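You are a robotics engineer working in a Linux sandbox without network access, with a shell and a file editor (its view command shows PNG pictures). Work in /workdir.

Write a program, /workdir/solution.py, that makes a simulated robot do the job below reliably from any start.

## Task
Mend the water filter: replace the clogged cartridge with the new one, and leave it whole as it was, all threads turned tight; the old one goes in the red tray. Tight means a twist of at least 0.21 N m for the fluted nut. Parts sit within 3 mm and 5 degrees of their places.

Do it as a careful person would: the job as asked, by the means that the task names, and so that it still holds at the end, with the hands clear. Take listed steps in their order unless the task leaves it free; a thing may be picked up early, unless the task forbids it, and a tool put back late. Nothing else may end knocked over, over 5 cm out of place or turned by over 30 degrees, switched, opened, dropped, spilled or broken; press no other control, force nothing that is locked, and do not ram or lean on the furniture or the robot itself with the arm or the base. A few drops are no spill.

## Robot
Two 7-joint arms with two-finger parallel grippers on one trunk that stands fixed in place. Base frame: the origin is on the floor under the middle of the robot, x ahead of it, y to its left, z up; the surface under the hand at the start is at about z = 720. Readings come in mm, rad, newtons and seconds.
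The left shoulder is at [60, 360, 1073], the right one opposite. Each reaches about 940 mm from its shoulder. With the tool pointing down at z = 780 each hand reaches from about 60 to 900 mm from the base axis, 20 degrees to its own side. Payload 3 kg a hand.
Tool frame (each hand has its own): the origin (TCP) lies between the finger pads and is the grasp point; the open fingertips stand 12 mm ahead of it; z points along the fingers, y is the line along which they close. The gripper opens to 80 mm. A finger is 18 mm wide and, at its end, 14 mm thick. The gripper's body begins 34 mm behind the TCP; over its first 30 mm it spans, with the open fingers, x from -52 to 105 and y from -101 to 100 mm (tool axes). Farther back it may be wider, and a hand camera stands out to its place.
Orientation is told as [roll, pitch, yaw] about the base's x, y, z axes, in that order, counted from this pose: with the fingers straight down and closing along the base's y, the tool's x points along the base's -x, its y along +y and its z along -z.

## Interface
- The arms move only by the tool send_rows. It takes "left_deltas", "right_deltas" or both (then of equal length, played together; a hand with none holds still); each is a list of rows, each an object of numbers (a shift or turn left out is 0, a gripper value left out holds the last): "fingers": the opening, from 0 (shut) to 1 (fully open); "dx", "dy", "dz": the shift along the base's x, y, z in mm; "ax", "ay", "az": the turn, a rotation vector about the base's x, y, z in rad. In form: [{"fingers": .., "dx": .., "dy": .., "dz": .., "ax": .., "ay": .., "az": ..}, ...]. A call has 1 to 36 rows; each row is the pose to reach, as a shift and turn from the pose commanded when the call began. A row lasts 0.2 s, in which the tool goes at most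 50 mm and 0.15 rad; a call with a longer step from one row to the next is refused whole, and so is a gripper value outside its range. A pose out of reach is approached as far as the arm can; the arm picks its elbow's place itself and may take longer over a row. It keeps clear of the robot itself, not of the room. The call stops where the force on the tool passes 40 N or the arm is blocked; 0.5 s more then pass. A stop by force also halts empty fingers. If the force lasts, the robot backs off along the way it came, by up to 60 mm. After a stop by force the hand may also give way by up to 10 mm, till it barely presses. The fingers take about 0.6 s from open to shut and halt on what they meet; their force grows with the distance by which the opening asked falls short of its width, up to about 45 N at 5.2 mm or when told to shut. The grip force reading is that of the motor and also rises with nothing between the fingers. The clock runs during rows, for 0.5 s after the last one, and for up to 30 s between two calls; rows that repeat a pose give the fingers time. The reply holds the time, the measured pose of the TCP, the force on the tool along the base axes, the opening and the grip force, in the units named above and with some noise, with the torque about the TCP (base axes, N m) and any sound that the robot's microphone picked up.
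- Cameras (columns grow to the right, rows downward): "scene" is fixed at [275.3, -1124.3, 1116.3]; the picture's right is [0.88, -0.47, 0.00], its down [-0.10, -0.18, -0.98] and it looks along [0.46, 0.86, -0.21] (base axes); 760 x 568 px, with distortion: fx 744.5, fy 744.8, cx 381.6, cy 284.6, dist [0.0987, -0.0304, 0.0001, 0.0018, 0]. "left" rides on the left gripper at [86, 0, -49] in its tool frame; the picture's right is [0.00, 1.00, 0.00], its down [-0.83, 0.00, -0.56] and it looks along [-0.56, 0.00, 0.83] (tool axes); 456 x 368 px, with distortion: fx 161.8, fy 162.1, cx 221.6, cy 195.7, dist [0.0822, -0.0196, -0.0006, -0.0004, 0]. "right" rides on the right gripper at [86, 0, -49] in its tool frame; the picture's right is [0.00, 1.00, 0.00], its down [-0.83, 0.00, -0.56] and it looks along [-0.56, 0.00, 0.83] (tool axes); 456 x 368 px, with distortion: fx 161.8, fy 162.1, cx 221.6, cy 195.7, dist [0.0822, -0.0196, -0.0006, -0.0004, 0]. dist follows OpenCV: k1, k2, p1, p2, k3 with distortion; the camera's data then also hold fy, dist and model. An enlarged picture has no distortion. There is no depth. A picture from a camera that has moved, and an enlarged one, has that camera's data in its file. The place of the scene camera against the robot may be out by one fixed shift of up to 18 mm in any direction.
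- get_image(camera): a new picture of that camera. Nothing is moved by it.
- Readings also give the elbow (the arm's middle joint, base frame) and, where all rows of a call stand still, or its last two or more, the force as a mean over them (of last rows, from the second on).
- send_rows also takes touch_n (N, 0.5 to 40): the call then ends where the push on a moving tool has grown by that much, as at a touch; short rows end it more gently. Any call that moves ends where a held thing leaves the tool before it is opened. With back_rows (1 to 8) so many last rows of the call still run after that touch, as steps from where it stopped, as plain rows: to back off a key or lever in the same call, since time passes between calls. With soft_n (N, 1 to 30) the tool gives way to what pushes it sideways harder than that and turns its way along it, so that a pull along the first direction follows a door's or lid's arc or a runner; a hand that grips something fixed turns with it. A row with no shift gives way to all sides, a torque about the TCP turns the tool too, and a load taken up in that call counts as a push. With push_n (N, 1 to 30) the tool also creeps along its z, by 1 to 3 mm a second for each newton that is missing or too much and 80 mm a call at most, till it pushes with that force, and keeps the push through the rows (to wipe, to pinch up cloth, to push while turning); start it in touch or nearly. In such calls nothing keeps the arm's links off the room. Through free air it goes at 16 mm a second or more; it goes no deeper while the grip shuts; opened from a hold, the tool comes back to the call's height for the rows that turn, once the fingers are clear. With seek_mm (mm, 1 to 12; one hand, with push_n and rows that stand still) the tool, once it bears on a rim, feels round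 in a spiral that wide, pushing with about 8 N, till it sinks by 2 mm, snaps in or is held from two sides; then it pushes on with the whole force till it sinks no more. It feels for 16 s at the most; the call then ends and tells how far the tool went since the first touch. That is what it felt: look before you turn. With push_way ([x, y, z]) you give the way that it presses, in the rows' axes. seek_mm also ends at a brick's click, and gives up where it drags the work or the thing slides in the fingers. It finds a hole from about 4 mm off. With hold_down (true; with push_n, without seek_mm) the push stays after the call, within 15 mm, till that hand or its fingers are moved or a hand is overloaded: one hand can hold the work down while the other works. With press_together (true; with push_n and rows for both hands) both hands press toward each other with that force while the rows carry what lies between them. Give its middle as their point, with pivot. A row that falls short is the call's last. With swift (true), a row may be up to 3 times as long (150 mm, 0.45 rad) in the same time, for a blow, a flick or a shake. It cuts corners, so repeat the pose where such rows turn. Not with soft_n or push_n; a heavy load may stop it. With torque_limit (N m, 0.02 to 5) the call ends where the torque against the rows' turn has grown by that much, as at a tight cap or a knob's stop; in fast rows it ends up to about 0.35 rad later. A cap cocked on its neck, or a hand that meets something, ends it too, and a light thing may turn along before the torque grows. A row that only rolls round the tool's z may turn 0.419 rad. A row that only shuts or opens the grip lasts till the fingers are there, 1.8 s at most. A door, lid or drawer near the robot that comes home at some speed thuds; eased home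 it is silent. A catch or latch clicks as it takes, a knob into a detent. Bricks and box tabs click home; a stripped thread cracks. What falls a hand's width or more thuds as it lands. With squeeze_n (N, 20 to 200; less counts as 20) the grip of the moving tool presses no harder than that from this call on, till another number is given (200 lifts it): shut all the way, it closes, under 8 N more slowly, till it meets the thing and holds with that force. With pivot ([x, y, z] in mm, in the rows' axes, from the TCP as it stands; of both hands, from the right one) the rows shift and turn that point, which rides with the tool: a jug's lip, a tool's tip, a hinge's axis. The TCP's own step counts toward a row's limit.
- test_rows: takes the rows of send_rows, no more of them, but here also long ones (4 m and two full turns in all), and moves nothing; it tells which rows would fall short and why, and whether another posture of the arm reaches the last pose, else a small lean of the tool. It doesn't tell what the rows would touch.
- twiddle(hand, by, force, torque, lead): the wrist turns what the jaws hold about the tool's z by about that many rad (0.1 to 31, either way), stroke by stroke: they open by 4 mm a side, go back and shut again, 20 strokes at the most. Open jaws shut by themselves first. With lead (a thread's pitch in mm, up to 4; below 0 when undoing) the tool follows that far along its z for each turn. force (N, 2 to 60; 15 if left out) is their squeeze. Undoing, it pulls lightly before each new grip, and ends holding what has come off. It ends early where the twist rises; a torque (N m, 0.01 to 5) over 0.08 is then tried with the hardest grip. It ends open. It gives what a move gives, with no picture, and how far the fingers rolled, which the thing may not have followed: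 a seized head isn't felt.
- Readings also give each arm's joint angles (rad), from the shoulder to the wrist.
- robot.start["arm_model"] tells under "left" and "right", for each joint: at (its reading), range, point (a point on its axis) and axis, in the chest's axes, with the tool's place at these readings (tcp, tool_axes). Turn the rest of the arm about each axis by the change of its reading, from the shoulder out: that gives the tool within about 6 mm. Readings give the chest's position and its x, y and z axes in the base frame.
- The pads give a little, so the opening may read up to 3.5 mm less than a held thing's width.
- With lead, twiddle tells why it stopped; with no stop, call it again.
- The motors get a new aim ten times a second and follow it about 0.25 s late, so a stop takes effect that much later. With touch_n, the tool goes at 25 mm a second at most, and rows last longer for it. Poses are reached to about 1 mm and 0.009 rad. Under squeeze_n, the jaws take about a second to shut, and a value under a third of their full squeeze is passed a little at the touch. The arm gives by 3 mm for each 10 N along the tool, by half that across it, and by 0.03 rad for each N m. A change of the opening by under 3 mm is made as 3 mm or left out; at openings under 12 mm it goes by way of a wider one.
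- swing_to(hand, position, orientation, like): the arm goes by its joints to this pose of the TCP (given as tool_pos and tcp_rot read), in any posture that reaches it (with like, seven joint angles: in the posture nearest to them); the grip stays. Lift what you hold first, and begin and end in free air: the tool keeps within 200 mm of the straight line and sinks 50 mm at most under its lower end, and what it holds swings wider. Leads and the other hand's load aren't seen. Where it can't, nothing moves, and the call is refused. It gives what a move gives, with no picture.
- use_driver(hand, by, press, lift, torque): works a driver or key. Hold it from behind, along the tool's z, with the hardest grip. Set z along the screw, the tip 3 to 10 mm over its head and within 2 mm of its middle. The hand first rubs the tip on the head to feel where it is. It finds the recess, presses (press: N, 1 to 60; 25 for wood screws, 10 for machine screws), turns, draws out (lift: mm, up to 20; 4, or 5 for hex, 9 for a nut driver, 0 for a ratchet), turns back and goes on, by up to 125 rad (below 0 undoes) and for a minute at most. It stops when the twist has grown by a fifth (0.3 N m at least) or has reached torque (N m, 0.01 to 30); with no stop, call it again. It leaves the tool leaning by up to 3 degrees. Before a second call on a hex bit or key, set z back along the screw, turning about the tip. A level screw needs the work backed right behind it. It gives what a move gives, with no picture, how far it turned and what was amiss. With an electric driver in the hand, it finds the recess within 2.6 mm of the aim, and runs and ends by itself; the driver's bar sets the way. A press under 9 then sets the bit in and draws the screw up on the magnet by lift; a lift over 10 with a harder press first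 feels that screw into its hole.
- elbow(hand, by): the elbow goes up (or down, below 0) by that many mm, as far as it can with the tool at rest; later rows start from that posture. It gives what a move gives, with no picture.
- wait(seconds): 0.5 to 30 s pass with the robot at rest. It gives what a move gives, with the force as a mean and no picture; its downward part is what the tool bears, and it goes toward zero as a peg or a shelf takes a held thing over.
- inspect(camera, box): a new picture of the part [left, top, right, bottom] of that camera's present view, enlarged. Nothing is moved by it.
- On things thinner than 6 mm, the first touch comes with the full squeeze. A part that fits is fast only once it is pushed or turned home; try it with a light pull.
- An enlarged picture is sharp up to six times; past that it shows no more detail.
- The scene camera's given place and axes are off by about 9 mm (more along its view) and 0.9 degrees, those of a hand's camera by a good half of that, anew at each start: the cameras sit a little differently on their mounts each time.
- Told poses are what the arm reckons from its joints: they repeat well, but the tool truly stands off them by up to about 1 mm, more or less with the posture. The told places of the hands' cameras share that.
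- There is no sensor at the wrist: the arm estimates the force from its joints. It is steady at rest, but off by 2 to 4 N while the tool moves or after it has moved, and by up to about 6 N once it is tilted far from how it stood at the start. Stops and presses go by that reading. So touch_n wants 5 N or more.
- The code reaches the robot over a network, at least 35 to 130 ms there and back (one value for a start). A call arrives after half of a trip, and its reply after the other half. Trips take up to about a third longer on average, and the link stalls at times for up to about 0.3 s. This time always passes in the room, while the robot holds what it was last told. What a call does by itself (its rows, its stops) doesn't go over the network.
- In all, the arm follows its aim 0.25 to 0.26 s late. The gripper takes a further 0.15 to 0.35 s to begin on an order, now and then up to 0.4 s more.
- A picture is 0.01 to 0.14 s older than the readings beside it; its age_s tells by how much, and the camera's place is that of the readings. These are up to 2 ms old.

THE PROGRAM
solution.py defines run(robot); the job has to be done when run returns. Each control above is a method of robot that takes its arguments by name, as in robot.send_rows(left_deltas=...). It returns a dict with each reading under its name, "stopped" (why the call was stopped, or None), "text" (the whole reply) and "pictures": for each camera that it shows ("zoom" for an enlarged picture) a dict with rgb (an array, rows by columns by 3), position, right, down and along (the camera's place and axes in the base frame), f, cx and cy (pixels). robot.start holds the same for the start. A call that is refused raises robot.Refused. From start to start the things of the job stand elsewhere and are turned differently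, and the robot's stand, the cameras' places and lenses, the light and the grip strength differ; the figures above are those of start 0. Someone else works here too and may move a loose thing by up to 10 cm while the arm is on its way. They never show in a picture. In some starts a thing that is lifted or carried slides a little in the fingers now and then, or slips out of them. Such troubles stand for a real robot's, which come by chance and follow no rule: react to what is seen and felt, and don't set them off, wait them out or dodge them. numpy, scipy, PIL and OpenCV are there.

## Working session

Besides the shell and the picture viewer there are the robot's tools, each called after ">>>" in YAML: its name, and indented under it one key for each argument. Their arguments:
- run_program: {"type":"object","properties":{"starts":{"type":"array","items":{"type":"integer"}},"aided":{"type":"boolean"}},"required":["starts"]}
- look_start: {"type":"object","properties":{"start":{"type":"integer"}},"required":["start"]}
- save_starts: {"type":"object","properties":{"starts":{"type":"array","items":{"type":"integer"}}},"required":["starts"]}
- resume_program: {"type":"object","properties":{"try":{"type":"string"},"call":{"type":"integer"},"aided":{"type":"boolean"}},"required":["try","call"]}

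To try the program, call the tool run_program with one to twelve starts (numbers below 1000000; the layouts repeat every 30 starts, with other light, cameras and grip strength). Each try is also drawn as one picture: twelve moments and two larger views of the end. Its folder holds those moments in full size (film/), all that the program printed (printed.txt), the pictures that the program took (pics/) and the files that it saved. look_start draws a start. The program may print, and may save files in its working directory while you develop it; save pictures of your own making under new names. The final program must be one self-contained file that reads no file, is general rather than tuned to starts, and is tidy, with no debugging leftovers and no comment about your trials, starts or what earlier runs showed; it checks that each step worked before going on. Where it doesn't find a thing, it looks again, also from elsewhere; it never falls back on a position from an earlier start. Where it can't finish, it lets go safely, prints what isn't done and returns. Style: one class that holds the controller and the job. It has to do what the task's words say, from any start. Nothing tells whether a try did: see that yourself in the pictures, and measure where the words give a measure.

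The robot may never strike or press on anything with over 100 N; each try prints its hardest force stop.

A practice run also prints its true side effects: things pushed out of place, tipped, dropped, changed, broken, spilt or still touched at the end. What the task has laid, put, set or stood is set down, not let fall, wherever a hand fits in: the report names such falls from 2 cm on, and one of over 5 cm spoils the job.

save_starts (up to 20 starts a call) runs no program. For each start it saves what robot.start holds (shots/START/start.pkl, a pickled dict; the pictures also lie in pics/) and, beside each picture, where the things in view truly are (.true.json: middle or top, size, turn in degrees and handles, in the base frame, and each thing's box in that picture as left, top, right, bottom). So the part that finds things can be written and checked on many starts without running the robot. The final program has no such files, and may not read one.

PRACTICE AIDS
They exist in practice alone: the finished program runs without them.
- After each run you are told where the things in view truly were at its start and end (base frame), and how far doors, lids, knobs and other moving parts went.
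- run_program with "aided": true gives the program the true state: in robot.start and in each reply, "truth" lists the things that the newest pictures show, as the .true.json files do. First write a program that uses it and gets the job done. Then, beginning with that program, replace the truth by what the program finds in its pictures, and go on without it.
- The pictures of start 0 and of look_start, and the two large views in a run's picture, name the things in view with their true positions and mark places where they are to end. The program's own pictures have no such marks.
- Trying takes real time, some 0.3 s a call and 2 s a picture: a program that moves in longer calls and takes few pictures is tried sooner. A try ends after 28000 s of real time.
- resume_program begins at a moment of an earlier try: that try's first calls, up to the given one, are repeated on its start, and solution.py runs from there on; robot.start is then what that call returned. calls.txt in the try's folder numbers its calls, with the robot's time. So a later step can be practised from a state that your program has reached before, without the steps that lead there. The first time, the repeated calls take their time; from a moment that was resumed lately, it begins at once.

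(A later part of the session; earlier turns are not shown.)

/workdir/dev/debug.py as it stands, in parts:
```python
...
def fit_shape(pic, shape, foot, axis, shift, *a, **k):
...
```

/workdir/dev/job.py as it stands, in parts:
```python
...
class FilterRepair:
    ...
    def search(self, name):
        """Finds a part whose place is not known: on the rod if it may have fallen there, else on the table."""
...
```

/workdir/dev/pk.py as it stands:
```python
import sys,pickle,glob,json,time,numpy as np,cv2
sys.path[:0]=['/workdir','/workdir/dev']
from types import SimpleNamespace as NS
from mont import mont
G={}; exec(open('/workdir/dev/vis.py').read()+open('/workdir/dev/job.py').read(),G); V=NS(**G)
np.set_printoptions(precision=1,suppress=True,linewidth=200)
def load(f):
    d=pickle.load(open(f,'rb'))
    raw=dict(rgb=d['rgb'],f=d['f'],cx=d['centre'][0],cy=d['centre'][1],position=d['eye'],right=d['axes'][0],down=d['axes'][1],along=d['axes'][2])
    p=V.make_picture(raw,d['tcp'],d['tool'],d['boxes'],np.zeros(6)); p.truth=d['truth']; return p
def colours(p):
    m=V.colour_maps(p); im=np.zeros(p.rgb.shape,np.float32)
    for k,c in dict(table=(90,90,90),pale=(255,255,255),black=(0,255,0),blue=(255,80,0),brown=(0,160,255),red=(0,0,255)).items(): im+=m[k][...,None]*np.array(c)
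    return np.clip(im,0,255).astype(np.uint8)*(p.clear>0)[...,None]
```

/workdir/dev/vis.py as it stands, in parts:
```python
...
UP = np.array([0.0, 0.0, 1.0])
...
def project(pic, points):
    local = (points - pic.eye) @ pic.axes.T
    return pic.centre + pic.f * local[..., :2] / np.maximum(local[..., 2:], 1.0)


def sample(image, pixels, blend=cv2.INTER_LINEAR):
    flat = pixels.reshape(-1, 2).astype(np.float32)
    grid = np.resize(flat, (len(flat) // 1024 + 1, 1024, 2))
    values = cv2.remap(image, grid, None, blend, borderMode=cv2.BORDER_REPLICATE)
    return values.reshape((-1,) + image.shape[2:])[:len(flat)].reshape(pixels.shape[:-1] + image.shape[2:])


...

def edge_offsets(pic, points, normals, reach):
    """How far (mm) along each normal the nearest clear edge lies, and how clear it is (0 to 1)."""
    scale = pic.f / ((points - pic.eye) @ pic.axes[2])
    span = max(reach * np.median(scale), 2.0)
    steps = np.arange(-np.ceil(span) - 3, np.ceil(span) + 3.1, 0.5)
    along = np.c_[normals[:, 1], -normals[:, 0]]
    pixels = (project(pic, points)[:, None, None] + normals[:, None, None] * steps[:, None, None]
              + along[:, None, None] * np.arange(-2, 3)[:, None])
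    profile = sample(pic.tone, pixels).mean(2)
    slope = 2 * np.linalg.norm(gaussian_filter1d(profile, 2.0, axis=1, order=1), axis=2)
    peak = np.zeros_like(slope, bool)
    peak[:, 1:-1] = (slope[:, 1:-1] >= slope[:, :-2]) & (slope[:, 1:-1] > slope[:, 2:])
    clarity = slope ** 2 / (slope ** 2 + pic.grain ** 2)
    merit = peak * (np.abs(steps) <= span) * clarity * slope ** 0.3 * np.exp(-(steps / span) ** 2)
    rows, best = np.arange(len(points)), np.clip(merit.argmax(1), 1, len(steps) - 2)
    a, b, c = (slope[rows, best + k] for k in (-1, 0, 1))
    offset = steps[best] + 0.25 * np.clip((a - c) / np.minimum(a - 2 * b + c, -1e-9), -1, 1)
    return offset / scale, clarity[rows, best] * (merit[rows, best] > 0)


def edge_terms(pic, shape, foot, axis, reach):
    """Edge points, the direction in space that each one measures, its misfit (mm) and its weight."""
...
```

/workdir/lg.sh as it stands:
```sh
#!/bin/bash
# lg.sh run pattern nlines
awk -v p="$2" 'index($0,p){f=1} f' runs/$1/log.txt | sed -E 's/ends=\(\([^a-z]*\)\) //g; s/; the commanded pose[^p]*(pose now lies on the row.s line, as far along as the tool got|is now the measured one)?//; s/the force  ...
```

```bash
cd /workdir; ./lg.sh 013_start13 "#103" 45 190; echo; ./lg.sh 013_start22 "#78" 130 190 | grep -v "sight_part"
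```

```text
[334s #103]    send_rows {} STOP row 5 (right hand): the held thing left the toolpos [614.8, 35.1, 828.3] F [0.6, 0.7, -1.0] T [0.04, 0.05, 0.1] gap 0.0 ['heard: thud']
[334s #103]    text ['heard: thud']
[334s #103] !! set_down a move of the right hand failed (row 5 (right hand): the held thing left the tool
[334s #103] get_clear ()
[338s #105] take_stock ()
[338s #105] find_base ()
[344s #108]    truth sealing cap [693.0, -22.0, 727.0] 0 -48.0
[352s #114] sight_part (left,new,[0.00 0.00])
[360s #118]    fit p118 new foot [719.9 289.8 720.5] d [-0.06 0.04 -0.77] lean 0.0 score 0.92
[360s #118] sight_part (right,nut,[0.00 0.00])
[371s #123]    fit p123 nut foot [646.4 -54.4 720.4] d [0.18 0.30 -0.19] lean 0.0 score 0.79
[371s #123] sight_part (right,housing,[0.00 0.00])
[376s #127]    fit p127 housing foot [703.9 -174.0 719.7] d [0.00 -0.40 -0.15] lean 0.0 score 0.74
[376s #127] bring (cap,table)
[376s #127] search (cap)
[380s #130]    fit p130 cap foot [780.0 -10.5 828.2] d [-1.89 2.30 -28.8] lean 0.0 score 0.26
[391s #136] identify (cap,[892.9 -240.4 745.0])
[394s #139]    fit p139 cap foot [923.1 -314.9 720.5] d [-14.6 14.1 -0.46] lean 0.0 score 0.32
[394s #139]    fit p139 cap foot [925.6 -336.5 735.2] d [-10.6 -8.0 0.23] lean 180.0 score 0.32
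[394s #139]    fit p139 cap foot [921.6 -333.9 740.4] d [-5.0 -14.5 0.44] lean 90.0 score 0.31
[394s #139]    fit p139 cap foot [912.7 -325.4 739.9] d [-11.2 -4.4 -0.09] lean 87.9 score 0.44
[394s #139]    fit p139 cap foot [910.2 -330.9 740.2] d [-12.2 -7.2 0.16] lean 87.5 score 0.39
[394s #139]    fit p139 cap foot [918.6 -325.1 738.9] d [-3.71 1.64 -1.05] lean 90.0 score 0.33
[394s #139]    fit p139 cap foot [932.2 -321.8 740.7] d [8.3 7.7 0.72] lean 90.5 score 0.26
[394s #139]    fit p139 cap foot [927.4 -321.9 739.4] d [0.85 9.2 -0.59] lean 90.4 score 0.25
[394s #139]    fit p139 cap foot [922.9 -330.1 740.2] d [-6.8 0.92 0.23] lean 90.7 score 0.34
[394s #139]    fit p139 cap foot [923.6 -327.9 739.7] d [-8.8 1.53 -0.29] lean 89.7 score 0.36
[394s #139]    fit p139 cap foot [928.9 -318.6 738.9] d [-5.1 8.2 -1.15] lean 89.5 score 0.34
[394s #139]    fit p139 cap foot [926.8 -323.4 740.0] d [-7.2 0.24 0.04] lean 88.8 score 0.33
[394s #139]    fit p139 cap foot [924.5 -329.5 740.6] d [-7.9 -8.5 0.62] lean 89.8 score 0.27
[394s #139]    fit p139 cap foot [922.0 -333.7 739.7] d [-7.7 -14.2 -0.30] lean 89.8 score 0.23
[394s #139] identify (cap,[688.0 -9.2 745.0])
[399s #142]    fit p142 cap foot [693.3 -21.7 719.7] d [-2.21 0.38 -1.34] lean 0.0 score 0.91
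[399s #142]    fit p142 cap foot [693.3 -21.7 728.7] d [-1.41 0.67 -6.3] lean 180.0 score 0.91
[399s #142]    fit p142 cap foot [693.8 -26.4 740.3] d [5.2 -8.1 0.34] lean 88.4 score 0.52
[399s #142]    fit p142 cap foot [698.6 -8.0 738.9] d [12.7 11.8 -1.10] lean 90.4 score 0.44
[399s #142]    fit p142 cap foot [697.2 -14.7 740.8] d [12.8 7.9 0.81] lean 90.5 score 0.49
[399s #142]    fit p142 cap foot [687.7 -25.6 741.3] d [3.29 0.10 1.32] lean 91.7 score 0.52
[399s #142]    fit p142 cap foot [688.0 -25.2 740.4] d [2.12 3.11 0.44] lean 89.3 score 0.55
[399s #142]    fit p142 cap foot [689.6 -24.3 739.9] d [0.99 5.6 -0.06] lean 90.6 score 0.50
[399s #142]    fit p142 cap foot [688.0 -21.4 739.9] d [-3.70 8.5 -0.08] lean 92.4 score 0.42
[399s #142]    fit p142 cap foot [687.6 -21.0 740.3] d [-6.8 7.4 0.26] lean 90.0 score 0.39
[399s #142]    fit p142 cap foot [705.1 -21.6 740.6] d [9.2 4.0 0.59] lean 86.7 score 0.46
[399s #142]    fit p142 cap foot [708.3 -18.3 738.7] d [12.3 4.3 -1.35] lean 89.3 score 0.44
[399s #142]    fit p142 cap foot [697.3 -17.9 737.7] d [2.88 1.92 -2.27] lean 90.8 score 0.47

[313s #78]    send_rows {} STOP row 4 (left hand): the held thing left the toolpos [805.1, 203.2, 928.8] F [-1.2, 0.0, -0.4] T [-0.07, -0.23, -0.05] gap 11.7 []
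[313s #78] !! take a move of the left hand failed (row 4 (left hand): the held thing left the tool
[313s #78] get_clear ()
[314s #79] take_stock ()
[314s #79] find_base ()
[317s #81]    truth clear filter housing [805.0, 204.0, 810.0] 0 -122.0
[337s #92]    fit p092 new foot [794.5 -87.2 720.0] d [-0.01 0.55 -1.16] lean 0.0 score 0.94
[347s #97]    fit p097 nut foot [673.6 260.8 720.6] d [-0.38 0.15 0.30] lean 0.0 score 0.80
[347s #97] bring (housing,table)
[347s #97] search (housing)
[352s #100]    fit p100 housing foot [805.0 203.9 747.8] d [-0.06 0.21 -66.7] lean 0.0 score 0.69
[352s #100] plan (housing,table) -> {site=table spot=[735.0 380.0 720.0] angles=[0.00 0.00] merit=992.41 margin=30.00} 
[352s #100] take (housing,{hand=left start=[0.00 0.00] margin=30.00})
[355s #102]    fit p102 stack foot [805.1 203.5 720.0] d [0.03 -0.18 -0.04] lean 0.0 score 0.69
[355s #103]    fit p103 housing foot [804.9 203.8 747.9] d [-0.17 0.30 -4.6] lean 0.0 score 0.76
[361s #107] feel_down (left,[804.9 203.8 869.4],0) -> -0.08 
[368s #110] set_down (housing,{site=table spot=[735.0 380.0 720.0] angles=[0.00 0.00] merit=992.41 margin=30.00})
[372s #113]    truth clear filter housing [734.0, 380.0, 827.0] 1 -109.0
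[372s #114]    fit p114 housing foot [733.9 380.6 765.0] d [-0.22 0.02 0.18] lean 0.7 score 0.75
[372s #114] gauge_load ([0.00 0.00]) -> [0.00 0.00] {name=housing width=34 foot=[1.22 0.97 121.2] axis=[-0.01 -0.01 -1.00] 
[376s #116]    send_rows {'touch_n': 6} STOP row 7 (left hand): TOUCHpos [735.1, 379.8, 841.2] F [-0.6, 0.4, 0.2] T [-0.05, -0.07, 0.06] gap 31.5 []
[376s #116] feel_down (left,[735.2 379.3 841.5],7) -> -0.29 
[381s #120]    truth clear filter housing [734.0, 381.0, 782.0] 0 -110.0
[381s #120]    fit p120 housing foot [734.4 380.8 720.1] d [0.33 0.54 -0.12] lean 0.0 score 0.74
[381s #120] bring (cap,table)
[381s #120] plan (cap,table) -> {site=table spot=[675.0 140.0 720.0] angles=[0.00 0.00] merit=994.16 margin=30.00} 
[381s #120] take (cap,{hand=left start=[0.00 0.00] margin=30.00})
[386s #123]    fit p123 stack foot [804.6 203.7 718.9] d [-0.50 0.17 -1.13] lean 0.0 score 0.74
[386s #124]    fit p124 cap foot [804.4 203.5 832.3] d [-0.17 -0.24 -5.2] lean 0.0 score 0.86
[393s #126]    send_rows {'touch_n': 6} STOP row 24 (left hand): TOUCHpos [805.1, 203.3, 854.0] F [0.4, -0.8, 0.6] T [0.12, 0.0, 0.03] gap 32.1 []
[393s #126] feel_down (left,[804.4 203.5 854.3],4) -> -0.34 
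[399s #130] set_down (cap,{site=table spot=[675.0 140.0 720.0] angles=[0.00 0.00] merit=994.16 margin=30.00})
[403s #133]    truth sealing cap [676.0, 140.0, 772.0] 0 -133.0
[403s #134]    fit p134 cap foot [676.2 139.9 764.5] d [0.22 0.03 0.67] lean 0.4 score 0.93
[403s #134] gauge_load ([0.00 0.00]) -> [-0.00 0.00] {name=cap width=24 foot=[-0.69 -0.00 22.1] axis=[0.00 0.00 -1.00] 
[407s #136]    send_rows {'touch_n': 6} STOP row 6 (left hand): TOUCHpos [675.4, 139.9, 742.1] F [0.7, -0.2, 0.5] T [0.07, -0.02, 0.07] gap 21.3 []
[407s #136] feel_down (left,[675.5 140.2 742.2],7) -> -0.05 
[411s #140]    truth sealing cap [676.0, 140.0, 727.0] 0 -133.0
[411s #140]    fit p140 cap foot [676.4 140.0 719.7] d [0.24 0.02 -0.37] lean 0.0 score 0.89
[411s #140] bring (old,tray)
[411s #140] plan (old,tray) -> {site=table spot=[675.0 35.0 720.0] angles=[0.79 0.00] merit=959.93 margin=30.00} 
[411s #140] take (old,{hand=left start=[0.79 0.00] margin=30.00})
[418s #144]    fit p144 stack foot [803.7 203.4 719.7] d [-0.87 -0.26 -0.32] lean 0.0 score 0.72
[418s #145]    fit p145 new foot [802.8 203.8 748.6] d [-0.93 0.38 -3.89] lean 0.0 score 0.90
[426s #149] feel_down (left,[798.3 204.8 825.5],0) -> -0.66 
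[433s #152] set_down (old,{site=table spot=[675.0 35.0 720.0] angles=[0.79 0.00] merit=959.93 margin=30.00})
[438s #155]    truth clogged cartridge [676.0, 35.0, 807.0] 0 -141.0
[438s #156]    fit p156 new foot [675.4 35.0 763.8] d [1.04 -0.31 -1.07] lean 0.2 score 0.97
[438s #156] gauge_load ([0.79 0.00]) -> [0.79 0.00] {name=old width=44 foot=[50.8 0.55 58.4] axis=[-0.71 -0.00 -0.71] 
[442s #158]    send_rows {'touch_n': 6} STOP row 7 (left hand): TOUCHpos [670.8, 37.6, 797.4] F [1.3, -1.0, 3.7] T [0.27, 0.42, -0.15] gap 40.8 []
[442s #158] feel_down (left,[670.5 37.3 797.3],7) -> 0.08 
[446s #162]    truth clogged cartridge [677.0, 35.0, 762.0] 0 -140.0
[446s #162]    fit p162 new foot [676.0 35.5 720.1] d [0.04 0.44 -0.00] lean 0.0 score 0.91
[446s #162] plan (old,tray) -> {site=tray spot=[766.7 -415.3 724.0] angles=[0.00 0.00] merit=160.00 margin=30.00} 
[446s #162] take (old,{hand=right start=[0.00 0.00] margin=30.00})
[457s #167]    fit p167 new foot [676.4 34.4 720.1] d [0.33 -1.00 -0.03] lean 0.0 score 0.91
[463s #171] feel_down (right,[676.4 34.4 794.1],0) -> 0.02 
[470s #174] set_down (old,{site=tray spot=[766.7 -415.3 724.0] angles=[0.00 0.00] merit=160.00 margin=30.00})
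[476s #177]    truth clogged cartridge [767.0, -415.0, 812.0] 0 -177.0
[476s #178]    fit p178 new foot [766.7 -416.2 769.0] d [-0.01 -0.35 -0.18] lean 0.4 score 0.84
[476s #178] gauge_load ([0.00 0.00]) -> [-0.00 0.00] {name=old width=44 foot=[-0.22 -0.73 74.2] axis=[0.00 0.00 -1.00] 
[480s #180]    send_rows {'touch_n': 6} STOP row 6 (right hand): TOUCHpos [766.1, -415.6, 798.1] F [0.6, 0.5, 2.5] T [0.05, -0.03, -0.04] gap 43.8 []
[480s #180] feel_down (right,[766.3 -415.3 798.3],7) -> -0.17 
[484s #184]    truth clogged cartridge [767.0, -415.0, 766.0] 0 -177.0
[484s #184]    fit p184 new foot [766.0 -415.7 724.5] d [-0.16 0.34 0.40] lean 0.0 score 0.87
[484s #184] bring (new,rod)
[484s #184] plan (new,rod) -> {site=rod spot=[803.7 203.4 748.0] angles=[0.79 0.00] merit=160.00 margin=30.00} 
[484s #184] take (new,{hand=left start=[0.79 0.00] margin=30.00})
[496s #189]    fit p189 new foot [794.4 -86.0 720.0] d [-0.08 1.21 0.04] lean 0.0 score 0.96
[499s #191] feel_down (left,[790.5 -83.6 796.9],0) -> 0.05 
[506s #194] thread_on (new,{site=rod spot=[803.7 203.4 748.0] angles=[0.79 0.00] merit=160.00 margin=30.00})
[510s #197]    truth new cartridge [751.0, 148.0, 940.0] 0 93.0
[510s #197]    fit p197 stack foot [804.4 203.8 719.0] d [0.70 0.35 -0.96] lean 0.0 score 0.65
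[510s #198]    fit p198 new foot [749.8 147.9 897.5] d [-0.11 0.52 -0.47] lean 0.1 score 0.97
[510s #198] gauge_load ([0.79 0.00]) -> [0.78 0.00] {name=new width=44 foot=[51.8 0.06 57.7] axis=[-0.71 0.00 -0.71] 
[522s #204]    send_rows {'touch_n': 6} STOP row 6 (left hand): TOUCHpos [799.8, 204.7, 882.8] F [0.2, -1.3, 3.5] T [0.11, 0.38, -0.07] gap 40.8 []
[526s #205]    send_rows {'touch_n': 10} STOP row 19 (left hand): TOUCHpos [800.0, 204.8, 831.5] F [1.8, -1.0, 2.7] T [-0.01, 0.43, -0.09] gap 40.8 []
[526s #205] feel_down (left,[800.5 204.5 824.4],4) -> 7.05 
[536s #210]    truth new cartridge [751.0, 148.0, 941.0] 0 95.0
[536s #210]    fit p210 stack foot [804.5 203.7 718.9] d [0.15 -0.12 -1.10] lean 0.0 score 0.64
[536s #211]    fit p211 new foot [750.3 148.0 898.0] d [-0.68 0.17 0.41] lean 0.3 score 0.98
[536s #211] gauge_load ([0.79 0.00]) -> [0.79 0.00] {name=new width=44 foot=[52.0 0.03 56.9] axis=[-0.71 -0.00 -0.70] 
[546s #216]    send_rows {'touch_n': 6} STOP row 25 (left hand): TOUCHpos [800.5, 203.9, 900.3] F [1.2, -1.6, 1.9] T [0.09, 0.48, -0.09] gap 40.8 []
[552s #217]    send_rows {'touch_n': 10} STOP row 24 (left hand): TOUCHpos [800.2, 204.6, 832.7] F [-2.0, -0.4, 2.0] T [-0.03, 0.34, -0.21] gap 40.8 []
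[552s #217] feel_down (left,[801.0 204.4 823.9],4) -> 8.82 
[561s #222]    truth new cartridge [751.0, 148.0, 941.0] 1 95.0
[561s #222]    fit p222 stack foot [804.7 203.3 719.0] d [0.10 -0.38 -1.03] lean 0.0 score 0.64
[561s #223]    fit p223 new foot [749.2 148.3 898.1] d [-1.23 0.25 -0.25] lean 1.3 score 0.98
[561s #223] gauge_load ([0.79 0.00]) -> [0.80 0.00] {name=new width=44 foot=[53.0 -0.10 56.2] axis=[-0.72 0.00 -0.69] 
[567s #228]    send_rows {'touch_n': 6} STOP row 6 (left hand): TOUCHpos [801.3, 203.6, 957.9] F [1.1, -1.5, 1.3] T [0.03, 0.39, -0.05] gap 40.8 []
[576s #230]    send_rows {'touch_n': 10} STOP row 13 (left hand): TOUCHpos [800.1, 204.1, 854.7] F [-1.6, 0.1, 0.8] T [-0.09, 0.35, -0.18] gap 40.8 []
[576s #230] feel_down (left,[801.0 204.1 824.1],4) -> 30.57 
[584s #235]    fit p235 stack foot [804.6 203.3 719.3] d [-0.06 -0.02 -0.73] lean 0.0 score 0.65
[584s #236]    fit p236 new foot [749.8 147.9 898.5] d [-0.79 0.06 0.13] lean 0.7 score 0.97
[584s #236] gauge_load ([0.79 0.00]) -> [0.82 0.00] {name=new width=44 foot=[53.5 -0.27 55.5] axis=[-0.73 -0.00 -0.68] 
[596s #242]    send_rows {'touch_n': 6} STOP row 4 (left hand): TOUCHpos [800.6, 204.7, 888.9] F [2.8, -2.1, 1.0] T [0.12, 0.46, -0.05] gap 40.8 []
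[599s #243]    send_rows {'touch_n': 10} STOP row 8 (left hand): TOUCHpos [800.1, 204.6, 870.0] F [-0.6, -0.8, 2.3] T [-0.01, 0.44, -0.1] gap 40.8 []
[599s #243] feel_down (left,[800.9 204.3 824.3],4) -> 45.73 
[603s #244] !! thread_on the new cartridge does not go over the rod
[603s #244] get_clear ()
[604s #245] take_stock ()
[604s #245] find_base ()
[609s #248]    truth new cartridge [606.0, 400.0, 1045.0] 1 117.0
[618s #254]    fit p254 nut foot [672.5 257.6 721.2] d [-1.12 -3.23 0.68] lean 0.0 score 0.73
[623s #258]    fit p258 housing foot [734.3 380.0 719.3] d [-0.07 -0.75 -0.83] lean 0.0 score 0.73
[628s #262]    fit p262 cap foot [676.2 139.4 718.4] d [-0.13 -0.60 -1.31] lean 0.0 score 0.88
[639s #266]    fit p266 new foot [766.1 -415.7 724.4] d [0.13 -0.03 -0.10] lean 0.0 score 0.88
[639s #266] bring (new,rod)
[639s #266] plan (new,rod) -> {site=rod spot=[804.5 202.7 748.0] angles=[0.79 0.00] merit=157.92 margin=27.92} 
[639s #266] thread_on (new,{site=rod spot=[804.5 202.7 748.0] angles=[0.79 0.00] merit=157.92 margin=27.92})
[648s #271]    truth new cartridge [750.0, 149.0, 941.0] 3 95.0
[648s #271]    fit p271 stack foot [804.5 203.6 719.0] d [0.00 0.84 -1.01] lean 0.0 score 0.67
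[648s #272]    fit p272 new foot [747.4 149.1 898.1] d [-1.18 0.75 -0.35] lean 2.7 score 0.98
[648s #272] gauge_load ([0.79 0.00]) -> [0.83 0.00] {name=new width=44 foot=[54.7 0.10 54.8] axis=[-0.74 0.00 -0.67] 
[659s #277]    send_rows {'touch_n': 6} STOP row 4 (left hand): TOUCHpos [800.6, 203.9, 888.7] F [1.7, -2.5, 1.7] T [0.07, 0.46, -0.19] gap 40.8 []
[664s #278]    send_rows {'touch_n': 10} STOP row 23 (left hand): TOUCHpos [800.4, 204.4, 825.3] F [-1.7, -0.8, 1.9] T [0.08, 0.28, -0.03] gap 40.8 []
[664s #278] feel_down (left,[800.9 204.2 824.3],4) -> 0.96 
[672s #284]    truth new cartridge [804.0, 204.0, 790.0] 0 101.0
```

```bash
cd /workdir; ./lg.sh 013_start18 "find_base" 400 150 | grep "fit\|find_base\|!!\|bring\|calib\|mount\|search\|identify" | head -90
```

```text
[0s #2] find_base ()
[266s #144] !! find_base the filter was not found
[267s #145] find_base ()
[490s #261] calibrate (right)
[510s #274]    mount [-3.83 -1.87 -5.9] [0.59 0.61 0.35] foot [694.5 -5.9 720.1] (0.76,0.77,0.76,0.64,0.77,0.79)
[510s #274] calibrate (left)
[536s #288]    mount [1.84 5.6 -2.58] [-0.11 -0.20 -0.13] foot [693.6 -6.3 720.1] (0.63,0.74,0.72,0.70,0.70,0.76)
[536s #288] bring (nut,table)
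[536s #288] search (new)
[545s #293] identify (new,[687.3 192.3 745.0])
[550s #297]    fit p297 new foot [674.4 196.6 722.9] d [-6.8 1.75 1.89] lean 0.0 score 0.81
[550s #297]    fit p297 new foot [687.7 225.3 741.0] d [8.2 -10.2 -1.99] lean 87.8 score 0.30
[550s #297]    fit p297 new foot [670.5 234.4 744.2] d [11.2 10.5 1.18] lean 92.9 score 0.20
[550s #297]    fit p297 new foot [645.8 206.6 745.4] d [-1.85 2.91 2.43] lean 88.0 score 0.26
[550s #297]    fit p297 new foot [650.3 167.6 744.5] d [2.63 -12.9 1.48] lean 91.9 score 0.19
[550s #297]    fit p297 new foot [673.3 163.2 740.6] d [14.0 2.93 -2.42] lean 89.6 score 0.28
[550s #297]    fit p297 new foot [690.9 140.5 741.8] d [11.4 -8.1 -1.20] lean 91.4 score 0.30
[561s #300]    fit p300 stack foot [694.7 -6.1 719.7] d [1.08 0.22 -0.28] lean 0.0 score 0.73
[561s #301]    fit p301 nut foot [693.8 -6.7 872.5] d [-0.91 -0.61 -3.98] lean 0.0 score 0.81
[758s #315]    fit p315 nut foot [555.1 -39.4 765.3] d [0.07 -0.12 0.65] lean 1.2 score 0.75
[766s #321]    fit p321 nut foot [554.9 -40.4 720.9] d [-0.03 -0.80 0.86] lean 0.0 score 0.83
[766s #321] bring (housing,table)
[774s #324]    fit p324 stack foot [694.7 -6.1 720.1] d [0.01 0.00 0.09] lean 0.0 score 0.73
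[774s #325]    fit p325 housing foot [694.6 -6.1 748.1] d [-0.09 -0.07 -4.4] lean 0.0 score 0.83
[788s #334]    fit p334 housing foot [598.4 -159.6 765.5] d [-0.35 -0.67 1.31] lean 0.4 score 0.79
[796s #340]    fit p340 housing foot [598.7 -159.4 720.2] d [-0.03 0.38 0.06] lean 0.0 score 0.74
[796s #340] bring (cap,table)
[808s #344]    fit p344 stack foot [693.6 -6.2 720.7] d [-1.05 -0.15 0.68] lean 0.0 score 0.68
[808s #345]    fit p345 cap foot [694.2 -6.3 833.3] d [0.52 -0.08 -4.2] lean 0.0 score 0.82
[827s #357]    fit p357 cap foot [569.4 64.8 764.6] d [-0.09 0.39 0.27] lean 0.2 score 0.91
[834s #363]    fit p363 cap foot [569.7 64.6 720.6] d [0.27 -0.22 0.55] lean 0.0 score 0.88
[834s #363] bring (old,tray)
[844s #367]    fit p367 stack foot [694.4 -6.0 720.2] d [0.74 0.18 0.24] lean 0.0 score 0.73
[844s #368]    fit p368 new foot [693.3 -6.8 749.2] d [-1.08 -0.74 -3.29] lean 0.0 score 0.88
[864s #379]    fit p379 new foot [716.2 -320.0 768.3] d [-0.40 0.36 -0.68] lean 0.7 score 0.98
[872s #385]    fit p385 new foot [717.3 -319.9 724.7] d [-0.11 -0.23 0.64] lean 0.0 score 0.93
[872s #385] bring (new,rod)
[880s #389]    fit p389 new foot [675.5 196.7 720.7] d [1.05 0.05 -2.21] lean 0.0 score 0.97
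[894s #399]    fit p399 stack foot [694.6 -5.6 720.1] d [0.24 0.41 0.06] lean 0.0 score 0.68
[894s #400]    fit p400 new foot [627.0 31.4 897.7] d [-0.39 -0.12 -0.26] lean 0.3 score 0.97
[916s #409]    fit p409 stack foot [694.7 -5.5 719.9] d [0.13 0.13 -0.07] lean 0.0 score 0.68
[916s #410]    fit p410 new foot [625.6 31.6 897.8] d [-0.87 -0.52 0.14] lean 1.2 score 0.97
[941s #421]    fit p421 stack foot [694.8 -5.6 720.1] d [0.02 -0.11 0.13] lean 0.0 score 0.67
[941s #422]    fit p422 new foot [625.8 30.7 898.2] d [-0.81 -0.52 -0.35] lean 0.9 score 0.98
[963s #433]    fit p433 stack foot [694.8 -5.8 719.9] d [0.04 -0.22 -0.08] lean 0.0 score 0.68
[963s #434]    fit p434 new foot [624.8 30.4 898.4] d [-0.66 -1.90 -0.03] lean 1.0 score 0.97
[988s #447]    fit p447 stack foot [694.8 -5.4 719.8] d [-0.01 0.41 -0.19] lean 0.0 score 0.64
[988s #448]    fit p448 new foot [692.8 -5.9 748.9] d [-1.95 -0.48 -3.62] lean 0.0 score 0.93
[988s #448] bring (cap,rod)
[998s #453]    fit p453 cap foot [569.6 64.6 720.3] d [-0.09 -0.05 -0.27] lean 0.0 score 0.88
[1014s #464]    fit p464 stack foot [694.3 -6.2 720.1] d [-0.51 -0.81 0.09] lean 0.0 score 0.58
[1014s #465]    fit p465 cap foot [654.5 -57.7 898.5] d [0.25 -0.33 0.22] lean 0.1 score 0.91
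[1026s #474]    fit p474 stack foot [694.0 -6.3 720.1] d [-0.27 -0.09 0.11] lean 0.0 score 0.59
[1026s #475]    fit p475 cap foot [652.6 -57.2 897.5] d [-0.78 0.41 -0.29] lean 4.8 score 0.95
[1040s #484]    fit p484 stack foot [693.9 -6.5 720.7] d [-0.15 -0.14 0.69] lean 0.0 score 0.56
[1040s #485]    fit p485 cap foot [694.4 -6.5 833.5] d [0.51 0.00 -4.0] lean 0.0 score 0.82
[1040s #485] bring (housing,rod)
[1044s #488]    fit p488 housing foot [598.0 -159.5 721.1] d [-0.66 -0.13 0.90] lean 0.0 score 0.66
[1057s #496]    fit p496 stack foot [694.7 -6.5 720.1] d [0.81 0.00 0.05] lean 0.0 score 0.56
[1057s #497]    fit p497 housing foot [652.6 -59.3 897.3] d [-0.48 -0.49 -0.15] lean 0.7 score 0.72
[1078s #507]    fit p507 stack foot [693.9 -6.2 720.7] d [-0.75 0.21 0.69] lean 0.0 score 0.72
[1078s #508]    fit p508 housing foot [694.0 -6.3 748.7] d [0.10 -0.01 -3.77] lean 0.0 score 0.79
[1078s #508] bring (nut,rod)
[1088s #512]    fit p512 nut foot [554.5 -40.4 721.2] d [-0.33 -0.07 0.34] lean 0.0 score 0.83
[1102s #522]    fit p522 stack foot [694.7 -6.3 720.4] d [0.75 -0.09 0.41] lean 0.0 score 0.68
[1102s #523]    fit p523 nut foot [653.6 46.2 898.0] d [0.87 0.38 -0.45] lean 1.8 score 0.79
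[1283s #535]    fit p535 stack foot [694.9 -6.2 719.9] d [0.27 0.14 -0.10] lean 0.0 score 0.67
[1283s #536]    fit p536 nut foot [693.4 -6.3 872.9] d [-1.52 -0.09 -3.59] lean 0.0 score 0.78
[1298s #543]    send_rows {'torque_limit': 0.42} STOP row 18 (right hand): the torque grew by the amount askedpos [694.2, -6.3, 888.0] F [2.0, -0.6, 3
[1302s #547]    fit p547 stack foot [694.9 -6.2 720.1] d [0.01 0.01 0.13] lean 0.0 score 0.68
[1302s #548]    fit p548 nut foot [693.3 -6.5 873.3] d [-1.65 -0.32 -3.19] lean 0.0 score 0.84
```

```bash
cd /workdir; cat mont.py; cat > dev/show.py <<'EOF'
from pk import *
# show.py out run:n run:n ...   (prefix f for the overlay)
ims=[]
for a in sys.argv[2:]:
    r,n=a.split(':')
    if n[0]=='f': im=cv2.imread(f'/workdir/runs/{r}/f{int(n[1:]):03d}.jpg')
    else:
        d=pickle.load(open(f'/workdir/runs/{r}/p{int(n):03d}.pkl','rb')); im=cv2.resize(d['rgb'][...,::-1],None,fx=1.5,fy=1.5,interpolation=cv2.INTER_CUBIC)
        im=np.ascontiguousarray(im); cv2.putText(im,a[4:],(4,20),0,0.6,(0,255,255),1)
    ims.append(cv2.resize(im,(684,552)))
while len(ims)%3 and len(ims)>3: ims.append(ims[0]*0)
rows=[np.hstack(ims[i:i+3]) for i in range(0,len(ims),3)]
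im=np.vstack(rows); 
cv2.imwrite(sys.argv[1],cv2.resize(im,None,fx=.85,fy=.85,interpolation=cv2.INTER_AREA))
EOF
cd dev; python show.py /tmp/a.png 013_start22:197 013_start22:198 013_start22:167 013_start2:245 013_start2:f245 013_start2:378
```

```text
import cv2,numpy as np,sys,pickle
def mont(ims,cols,w=None):
    if w: ims=[cv2.resize(i,(w,int(i.shape[0]*w/i.shape[1])),interpolation=cv2.INTER_AREA) for i in ims]
    H=max(i.shape[0] for i in ims);W=max(i.shape[1] for i in ims)
    rows=(len(ims)+cols-1)//cols
    o=np.zeros((rows*H,cols*W,3),np.uint8)
    for k,i in enumerate(ims): o[k//cols*H:k//cols*H+i.shape[0],k%cols*W:k%cols*W+i.shape[1]]=i
    return o
if __name__=='__main__':
  for b in range(2):
    ims=[]
    for s in range(15*b,15*b+15):
        i=pickle.load(open(f'shots/{s}/start.pkl','rb'))['pictures']['scene']['rgb'][...,::-1].copy()
        cv2.putText(i,str(s),(10,40),0,1.4,(0,255,255),3); ims.append(i)
    cv2.imwrite(f'pics/m{b}.png',mont(ims,4,480))
```

View /tmp/a.png

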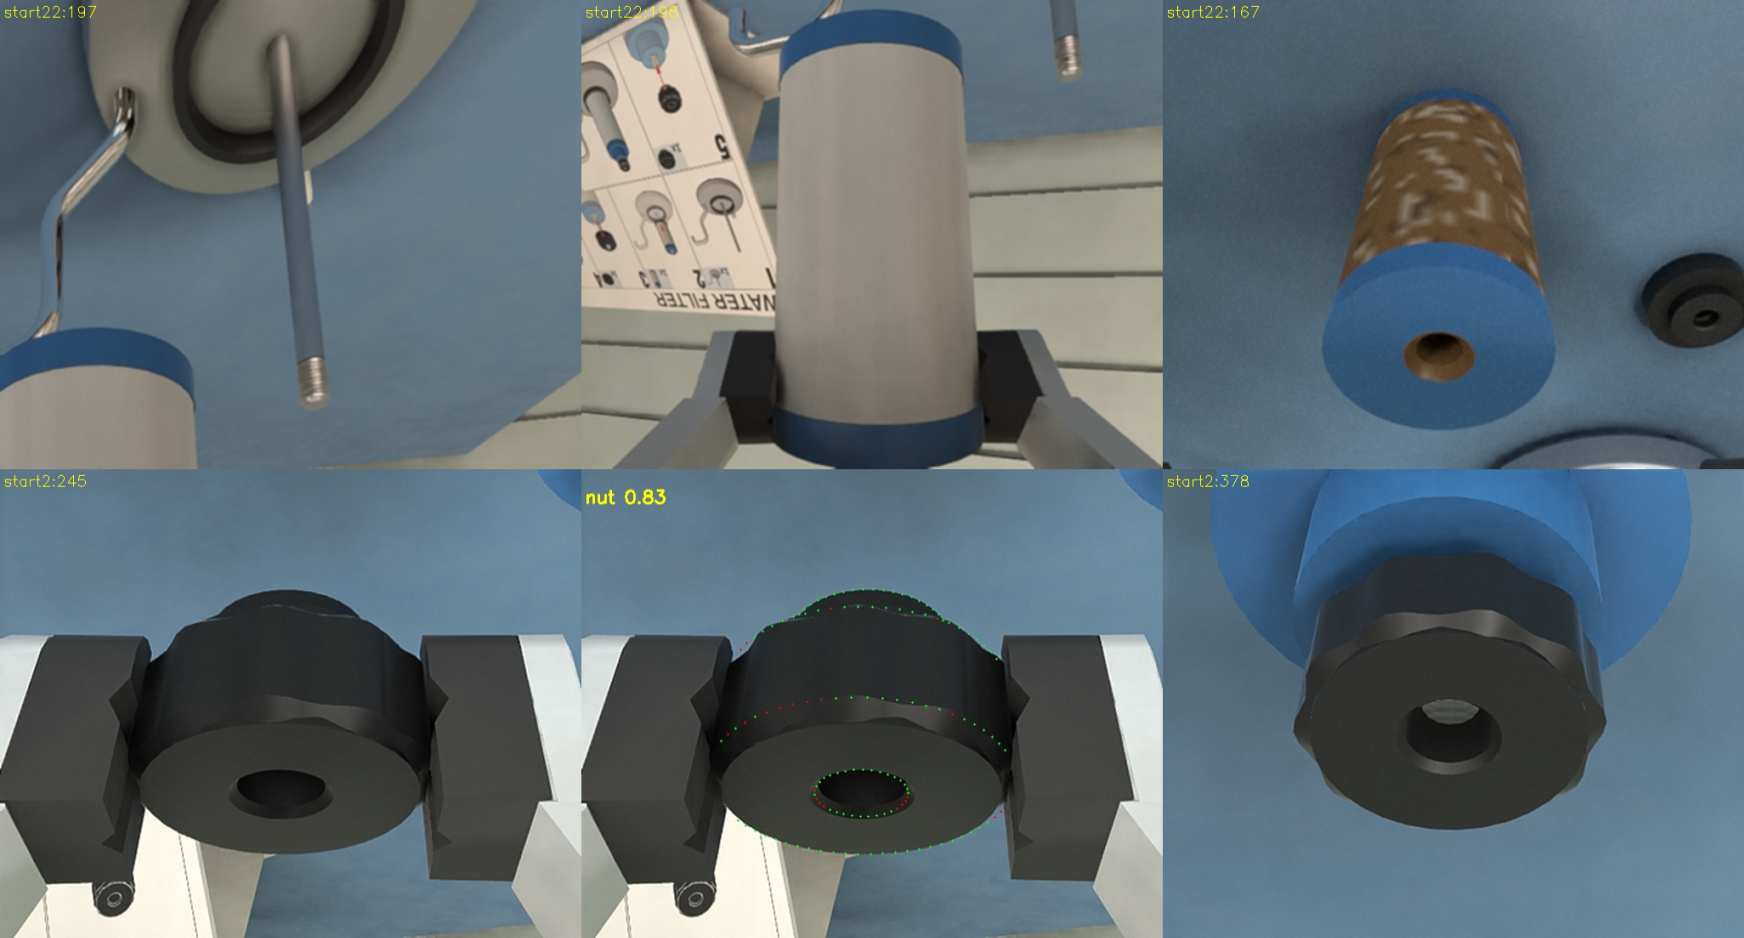

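```bash
cd /workdir; cat dev/kin.py | head -20; python - <<'EOF'
import json,glob
f=sorted(glob.glob('shots/2/pics/*.true.json'))[0]
print(open(f).read()[:1500])
EOF
cat > dev/bias.py <<'EOF'
from pk import *
import re
NAMES={"nut": "fluted nut", "cap": "sealing cap", "housing": "clear filter housing", "old": "clogged cartridge", "new": "new cartridge"}
def events(runs):
  for r in runs:
    L=open(r+'/log.txt').read().split('\n'); ctx=None; name=None
    for l in L:
        m=re.search(r'\] (thread_on|set_down|take|tighten|sight_part|identify|search) \((\w+)',l)
        if m:
            if m[1] in('thread_on','set_down','take'): name=m[2]
            ctx=m[1]; arg=l
        m=re.search(r'fit p(\d+) (\w+) foot \[([^\]]*)\].*lean ([\d.]+) score ([\d.]+)',l)
        if m: yield r,ctx,name,int(m[1]),m[2],np.array(m[3].split(),float),float(m[4]),float(m[5])
EOF
```

```text
import numpy as np,pickle,json
from scipy.spatial.transform import Rotation as Rot
from base import ori
class Arm:
    def __init__(s,m,chest):
        s.at=np.array(m['at']); s.lo,s.hi=np.array(m['range']).T
        s.pt=np.array(m['point'])+chest; s.ax=np.array(m['axis']); s.ax/=np.linalg.norm(s.ax,axis=1)[:,None]
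        s.tcp=np.array(m['tcp'])+chest; s.R=np.array(m['tool_axes']).T
    def fk(s,q):
        R=np.eye(3);t=np.zeros(3);P=[];A=[]
        Rs=Rot.from_rotvec(s.ax*(q-s.at)[:,None]).as_matrix()
        for i in range(7):
            P.append(R@s.pt[i]+t);A.append(R@s.ax[i])
            t=t+R@(s.pt[i]-Rs[i]@s.pt[i]);R=R@Rs[i]
        return R@s.tcp+t,R@s.R,np.array(P),np.array(A)
    def ik(s,p,R,q,n=60):
        q=q.copy()
        for _ in range(n):
            x,Rx,P,A=s.fk(q)
            e=np.r_[p-x,300*Rot.from_matrix(R@Rx.T).as_rotvec()]
{"time_s": 0.0, "things": [{"name": "water filter base", "centre": [690.0, 226.0, 802.0], "size": [182.0, 162.0, 164.0], "yaw": -147.0, "tilt": 0, "foot_top_z": [720.0, 884.0], "box": [103, 188, 209, 238]}, {"name": "new cartridge", "centre": [885.0, 171.0, 762.0], "size": [44.0, 44.0, 85.0], "yaw": -115.0, "tilt": 0, "foot_top_z": [720.0, 805.0], "box": [153, 252, 171, 280]}, {"name": "sealing cap", "centre": [700.0, 248.0, 840.0], "size": [38.0, 38.0, 14.0], "yaw": -147.0, "tilt": 0, "foot_top_z": [833.0, 847.0], "box": [168, 234, 184, 240]}, {"name": "clear filter housing", "centre": [700.0, 248.0, 810.0], "size": [58.0, 58.0, 124.0], "yaw": -147.0, "tilt": 0, "foot_top_z": [748.0, 872.0], "box": [158, 207, 194, 259]}, {"name": "fluted nut", "centre": [700.0, 248.0, 880.0], "size": [30.0, 30.0, 17.0], "yaw": -147.0, "tilt": 0, "foot_top_z": [872.0, 889.0], "box": [160, 252, 177, 268]}, {"name": "clogged cartridge", "centre": [700.0, 248.0, 790.0], "size": [44.0, 44.0, 85.0], "yaw": -147.0, "tilt": 0, "foot_top_z": [748.0, 833.0], "box": [165, 208, 191, 242]}, {"name": "scrap", "top": [833.0, -208.0, 724.0], "size": [144.0, 104.0], "yaw": -117.0}]}
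```

```bash
cd /workdir/dev; cat > dimfit.py <<'EOF'
from bias import *
from scipy.ndimage import gaussian_filter1d
def edge_offsets_lin(pic, points, normals, reach):
    scale = pic.f / ((points - pic.eye) @ pic.axes[2])
    span = max(reach * np.median(scale), 2.0)
    steps = np.arange(-np.ceil(span) - 3, np.ceil(span) + 3.1, 0.5)
    along = np.c_[normals[:, 1], -normals[:, 0]]
    pixels = (V.project(pic, points)[:, None, None] + normals[:, None, None] * steps[:, None, None]
              + along[:, None, None] * np.arange(-2, 3)[:, None])
    profile = V.sample(pic.rgb.astype(np.float32)+20, pixels).mean(2)
    profile/=profile.mean(1,keepdims=True)
    slope = 2 * np.linalg.norm(gaussian_filter1d(profile, 2.0, axis=1, order=1), axis=2)
    peak = np.zeros_like(slope, bool)
    peak[:, 1:-1] = (slope[:, 1:-1] >= slope[:, :-2]) & (slope[:, 1:-1] > slope[:, 2:])
    clarity = slope ** 2 / (slope ** 2 + pic.grain ** 2)
    merit = peak * (np.abs(steps) <= span) * clarity * slope ** 0.3 * np.exp(-(steps / span) ** 2)
    rows, best = np.arange(len(points)), np.clip(merit.argmax(1), 1, len(steps) - 2)
    a, b, c = (slope[rows, best + k] for k in (-1, 0, 1))
    offset = steps[best] + 0.25 * np.clip((a - c) / np.minimum(a - 2 * b + c, -1e-9), -1, 1)
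    return offset / scale, clarity[rows, best] * (merit[rows, best] > 0)
G['edge_offsets']=edge_offsets_lin
def dimfit(data,make,p0,sig,iters=8):
    """data: list of (pic,foot,axis,leanfree)"""
    p=np.array(p0,float)
    for it in range(iters):
        sh=make(p); N=np.diag(np.array(sig,float)**-2); b=-(p-p0)/np.array(sig,float)**2; tot=[]
        for d in data:
            pic=d[0]; r=V.fit_shape(pic,sh,d[1],d[2],(1,1,1),d[3],pic.tool[:,1],pic.tcp); 
            d[1]=r.foot
            if d[3]: d[2]=r.axis
            P,S,o,c=V.edge_terms(pic,sh,r.foot,r.axis,0.6)
            loc=P-r.foot; z=loc@r.axis; rad=loc-np.outer(z,r.axis); rr=np.linalg.norm(rad,axis=1); rad/=rr[:,None]
            J=np.zeros((len(P),len(p)))
            for k in range(len(p)):
                q=p.copy(); q[k]+=.01; sh2=make(q)
                for (r0,lo,hi,_),(r1,lo1,hi1,_) in zip(sh,sh2):
                    m=(abs(rr-r0)<1e-3)&(z>lo-1e-3)&(z<hi+1e-3)
                    dz=np.where(abs(z-lo)<1e-3,lo1-lo,np.where(abs(z-hi)<1e-3,hi1-hi,0))
                    J[m,k]=(((S*rad).sum(1)*(r1-r0)+(S@r.axis)*dz)/.01)[m]
            A=np.c_[S,np.cross(loc,S)] if d[3] else S
            w=c/(1+(o/.25)**2)**2/.3**2
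            AA=A.T@(A*w[:,None])+np.eye(A.shape[1])*1e-3; JA=J.T@(A*w[:,None]); K=np.linalg.solve(AA,JA.T).T
            N+=J.T@(J*w[:,None])-K@JA.T; b+=J.T@(w*o)-K@(A.T@(w*o)); tot.append(r.score)
        p+=np.linalg.solve(N,b)*1.3
        print(np.round(p,2).tolist(),round(np.mean(tot),3),flush=True)
    return p
if __name__=='__main__':
  np.set_printoptions(precision=2)
  E=list(events(sorted(glob.glob('/workdir/runs/013_*'))))
  which=sys.argv[1]
  data=[[load(f'{r}/p{n:03d}.pkl'),foot,V.UP.copy(),0] for r,ctx,name,n,kind,foot,lean,sc in E if kind==which and sc>.65 and lean<(2.1 if which=='nut' else .5) and ctx!='identify' and (which!='nut' or n<260 or foot[2]<890)]
  data=data[::max(1,len(data)//45)]; print(len(data))
  if which=='nut':
    dimfit(data,lambda p:[(p[0],p[7],6,'solid'),(p[1],p[2],p[3],'solid'),(p[4],17,17.001,'solid'),(p[5],17.002,17.002,'hole'),(4.3,p[6],p[6],'hole')],[9,14.8,6.5,15.6,14,5,16.3,0],[.5,.5,.5,.5,.5,.5,.5,.001])
  if which=='new':
    dimfit(data,lambda p:[(22,p[4],p[1],'solid'),(p[0],p[1],p[2],'solid'),(22,p[2],85,'solid'),(p[3],85.002,85.002,'hole')],[21.9,7.4,77.6,6.7,0],[.5,.5,.5,.5,.5])
  if which=='cap':
    dimfit(data,lambda p:[(19,0,p[0],'solid'),(p[1],p[0],p[3],'solid'),(p[2],p[3]+.002,p[3]+.002,'hole')],[9,12,5,14],[.5,.5,.5,.5])
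EOF
for w in nut new cap; do (python dimfit.py $w > /tmp/d_$w.txt 2>&1 &) ; done; sleep 100; tail -n 4 /tmp/d_*.txt; nproc
```

```text
==> /tmp/d_cap.txt <==
[9.05, 12.04, 5.14, 14.1] 0.897
[9.05, 12.04, 5.14, 14.1] 0.897
[9.05, 12.04, 5.14, 14.1] 0.897
[9.05, 12.04, 5.14, 14.1] 0.897

==> /tmp/d_new.txt <==
[21.7, 8.35, 77.81, 6.86, 1.02] 0.925
[21.7, 8.35, 77.81, 6.86, 1.03] 0.925
[21.7, 8.36, 77.81, 6.87, 1.03] 0.925
[21.7, 8.36, 77.81, 6.87, 1.03] 0.925

==> /tmp/d_nut.txt <==
[9.27, 14.8, 6.29, 15.45, 13.81, 5.0, 16.3, 0.0] 0.83
[9.28, 14.75, 6.26, 15.41, 13.79, 5.0, 16.3, 0.0] 0.828
[9.27, 14.71, 6.23, 15.38, 13.77, 5.0, 16.3, 0.0] 0.83
[9.27, 14.69, 6.2, 15.36, 13.76, 5.0, 16.3, 0.0] 0.833
2
```

```bash
cd /workdir/dev; python - <<'EOF'
from pk import *
def crop(r,n,x,y,w=70,h=56):
    d=pickle.load(open(f'/workdir/runs/{r}/p{n:03d}.pkl','rb')); im=d['rgb'][y:y+h,x:x+w,::-1]
    return cv2.resize(im,None,fx=6,fy=6,interpolation=cv2.INTER_CUBIC)
a=[crop('013_start22',198,140,0),crop('013_start22',198,250,0),crop('013_start22',198,140,310),crop('013_start22',198,270,310)]
d=pickle.load(open(f'/workdir/runs/013_start22/p178.pkl','rb'))['rgb'][...,::-1]
e=pickle.load(open(f'/workdir/runs/013_start18/p389.pkl','rb'))['rgb'][...,::-1]
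b=cv2.resize(np.hstack([d,e]),(1680,678),interpolation=cv2.INTER_CUBIC)
cv2.imwrite('/tmp/a.png',np.vstack([np.hstack(a),b]))
EOF
```

```text
(no output)
```

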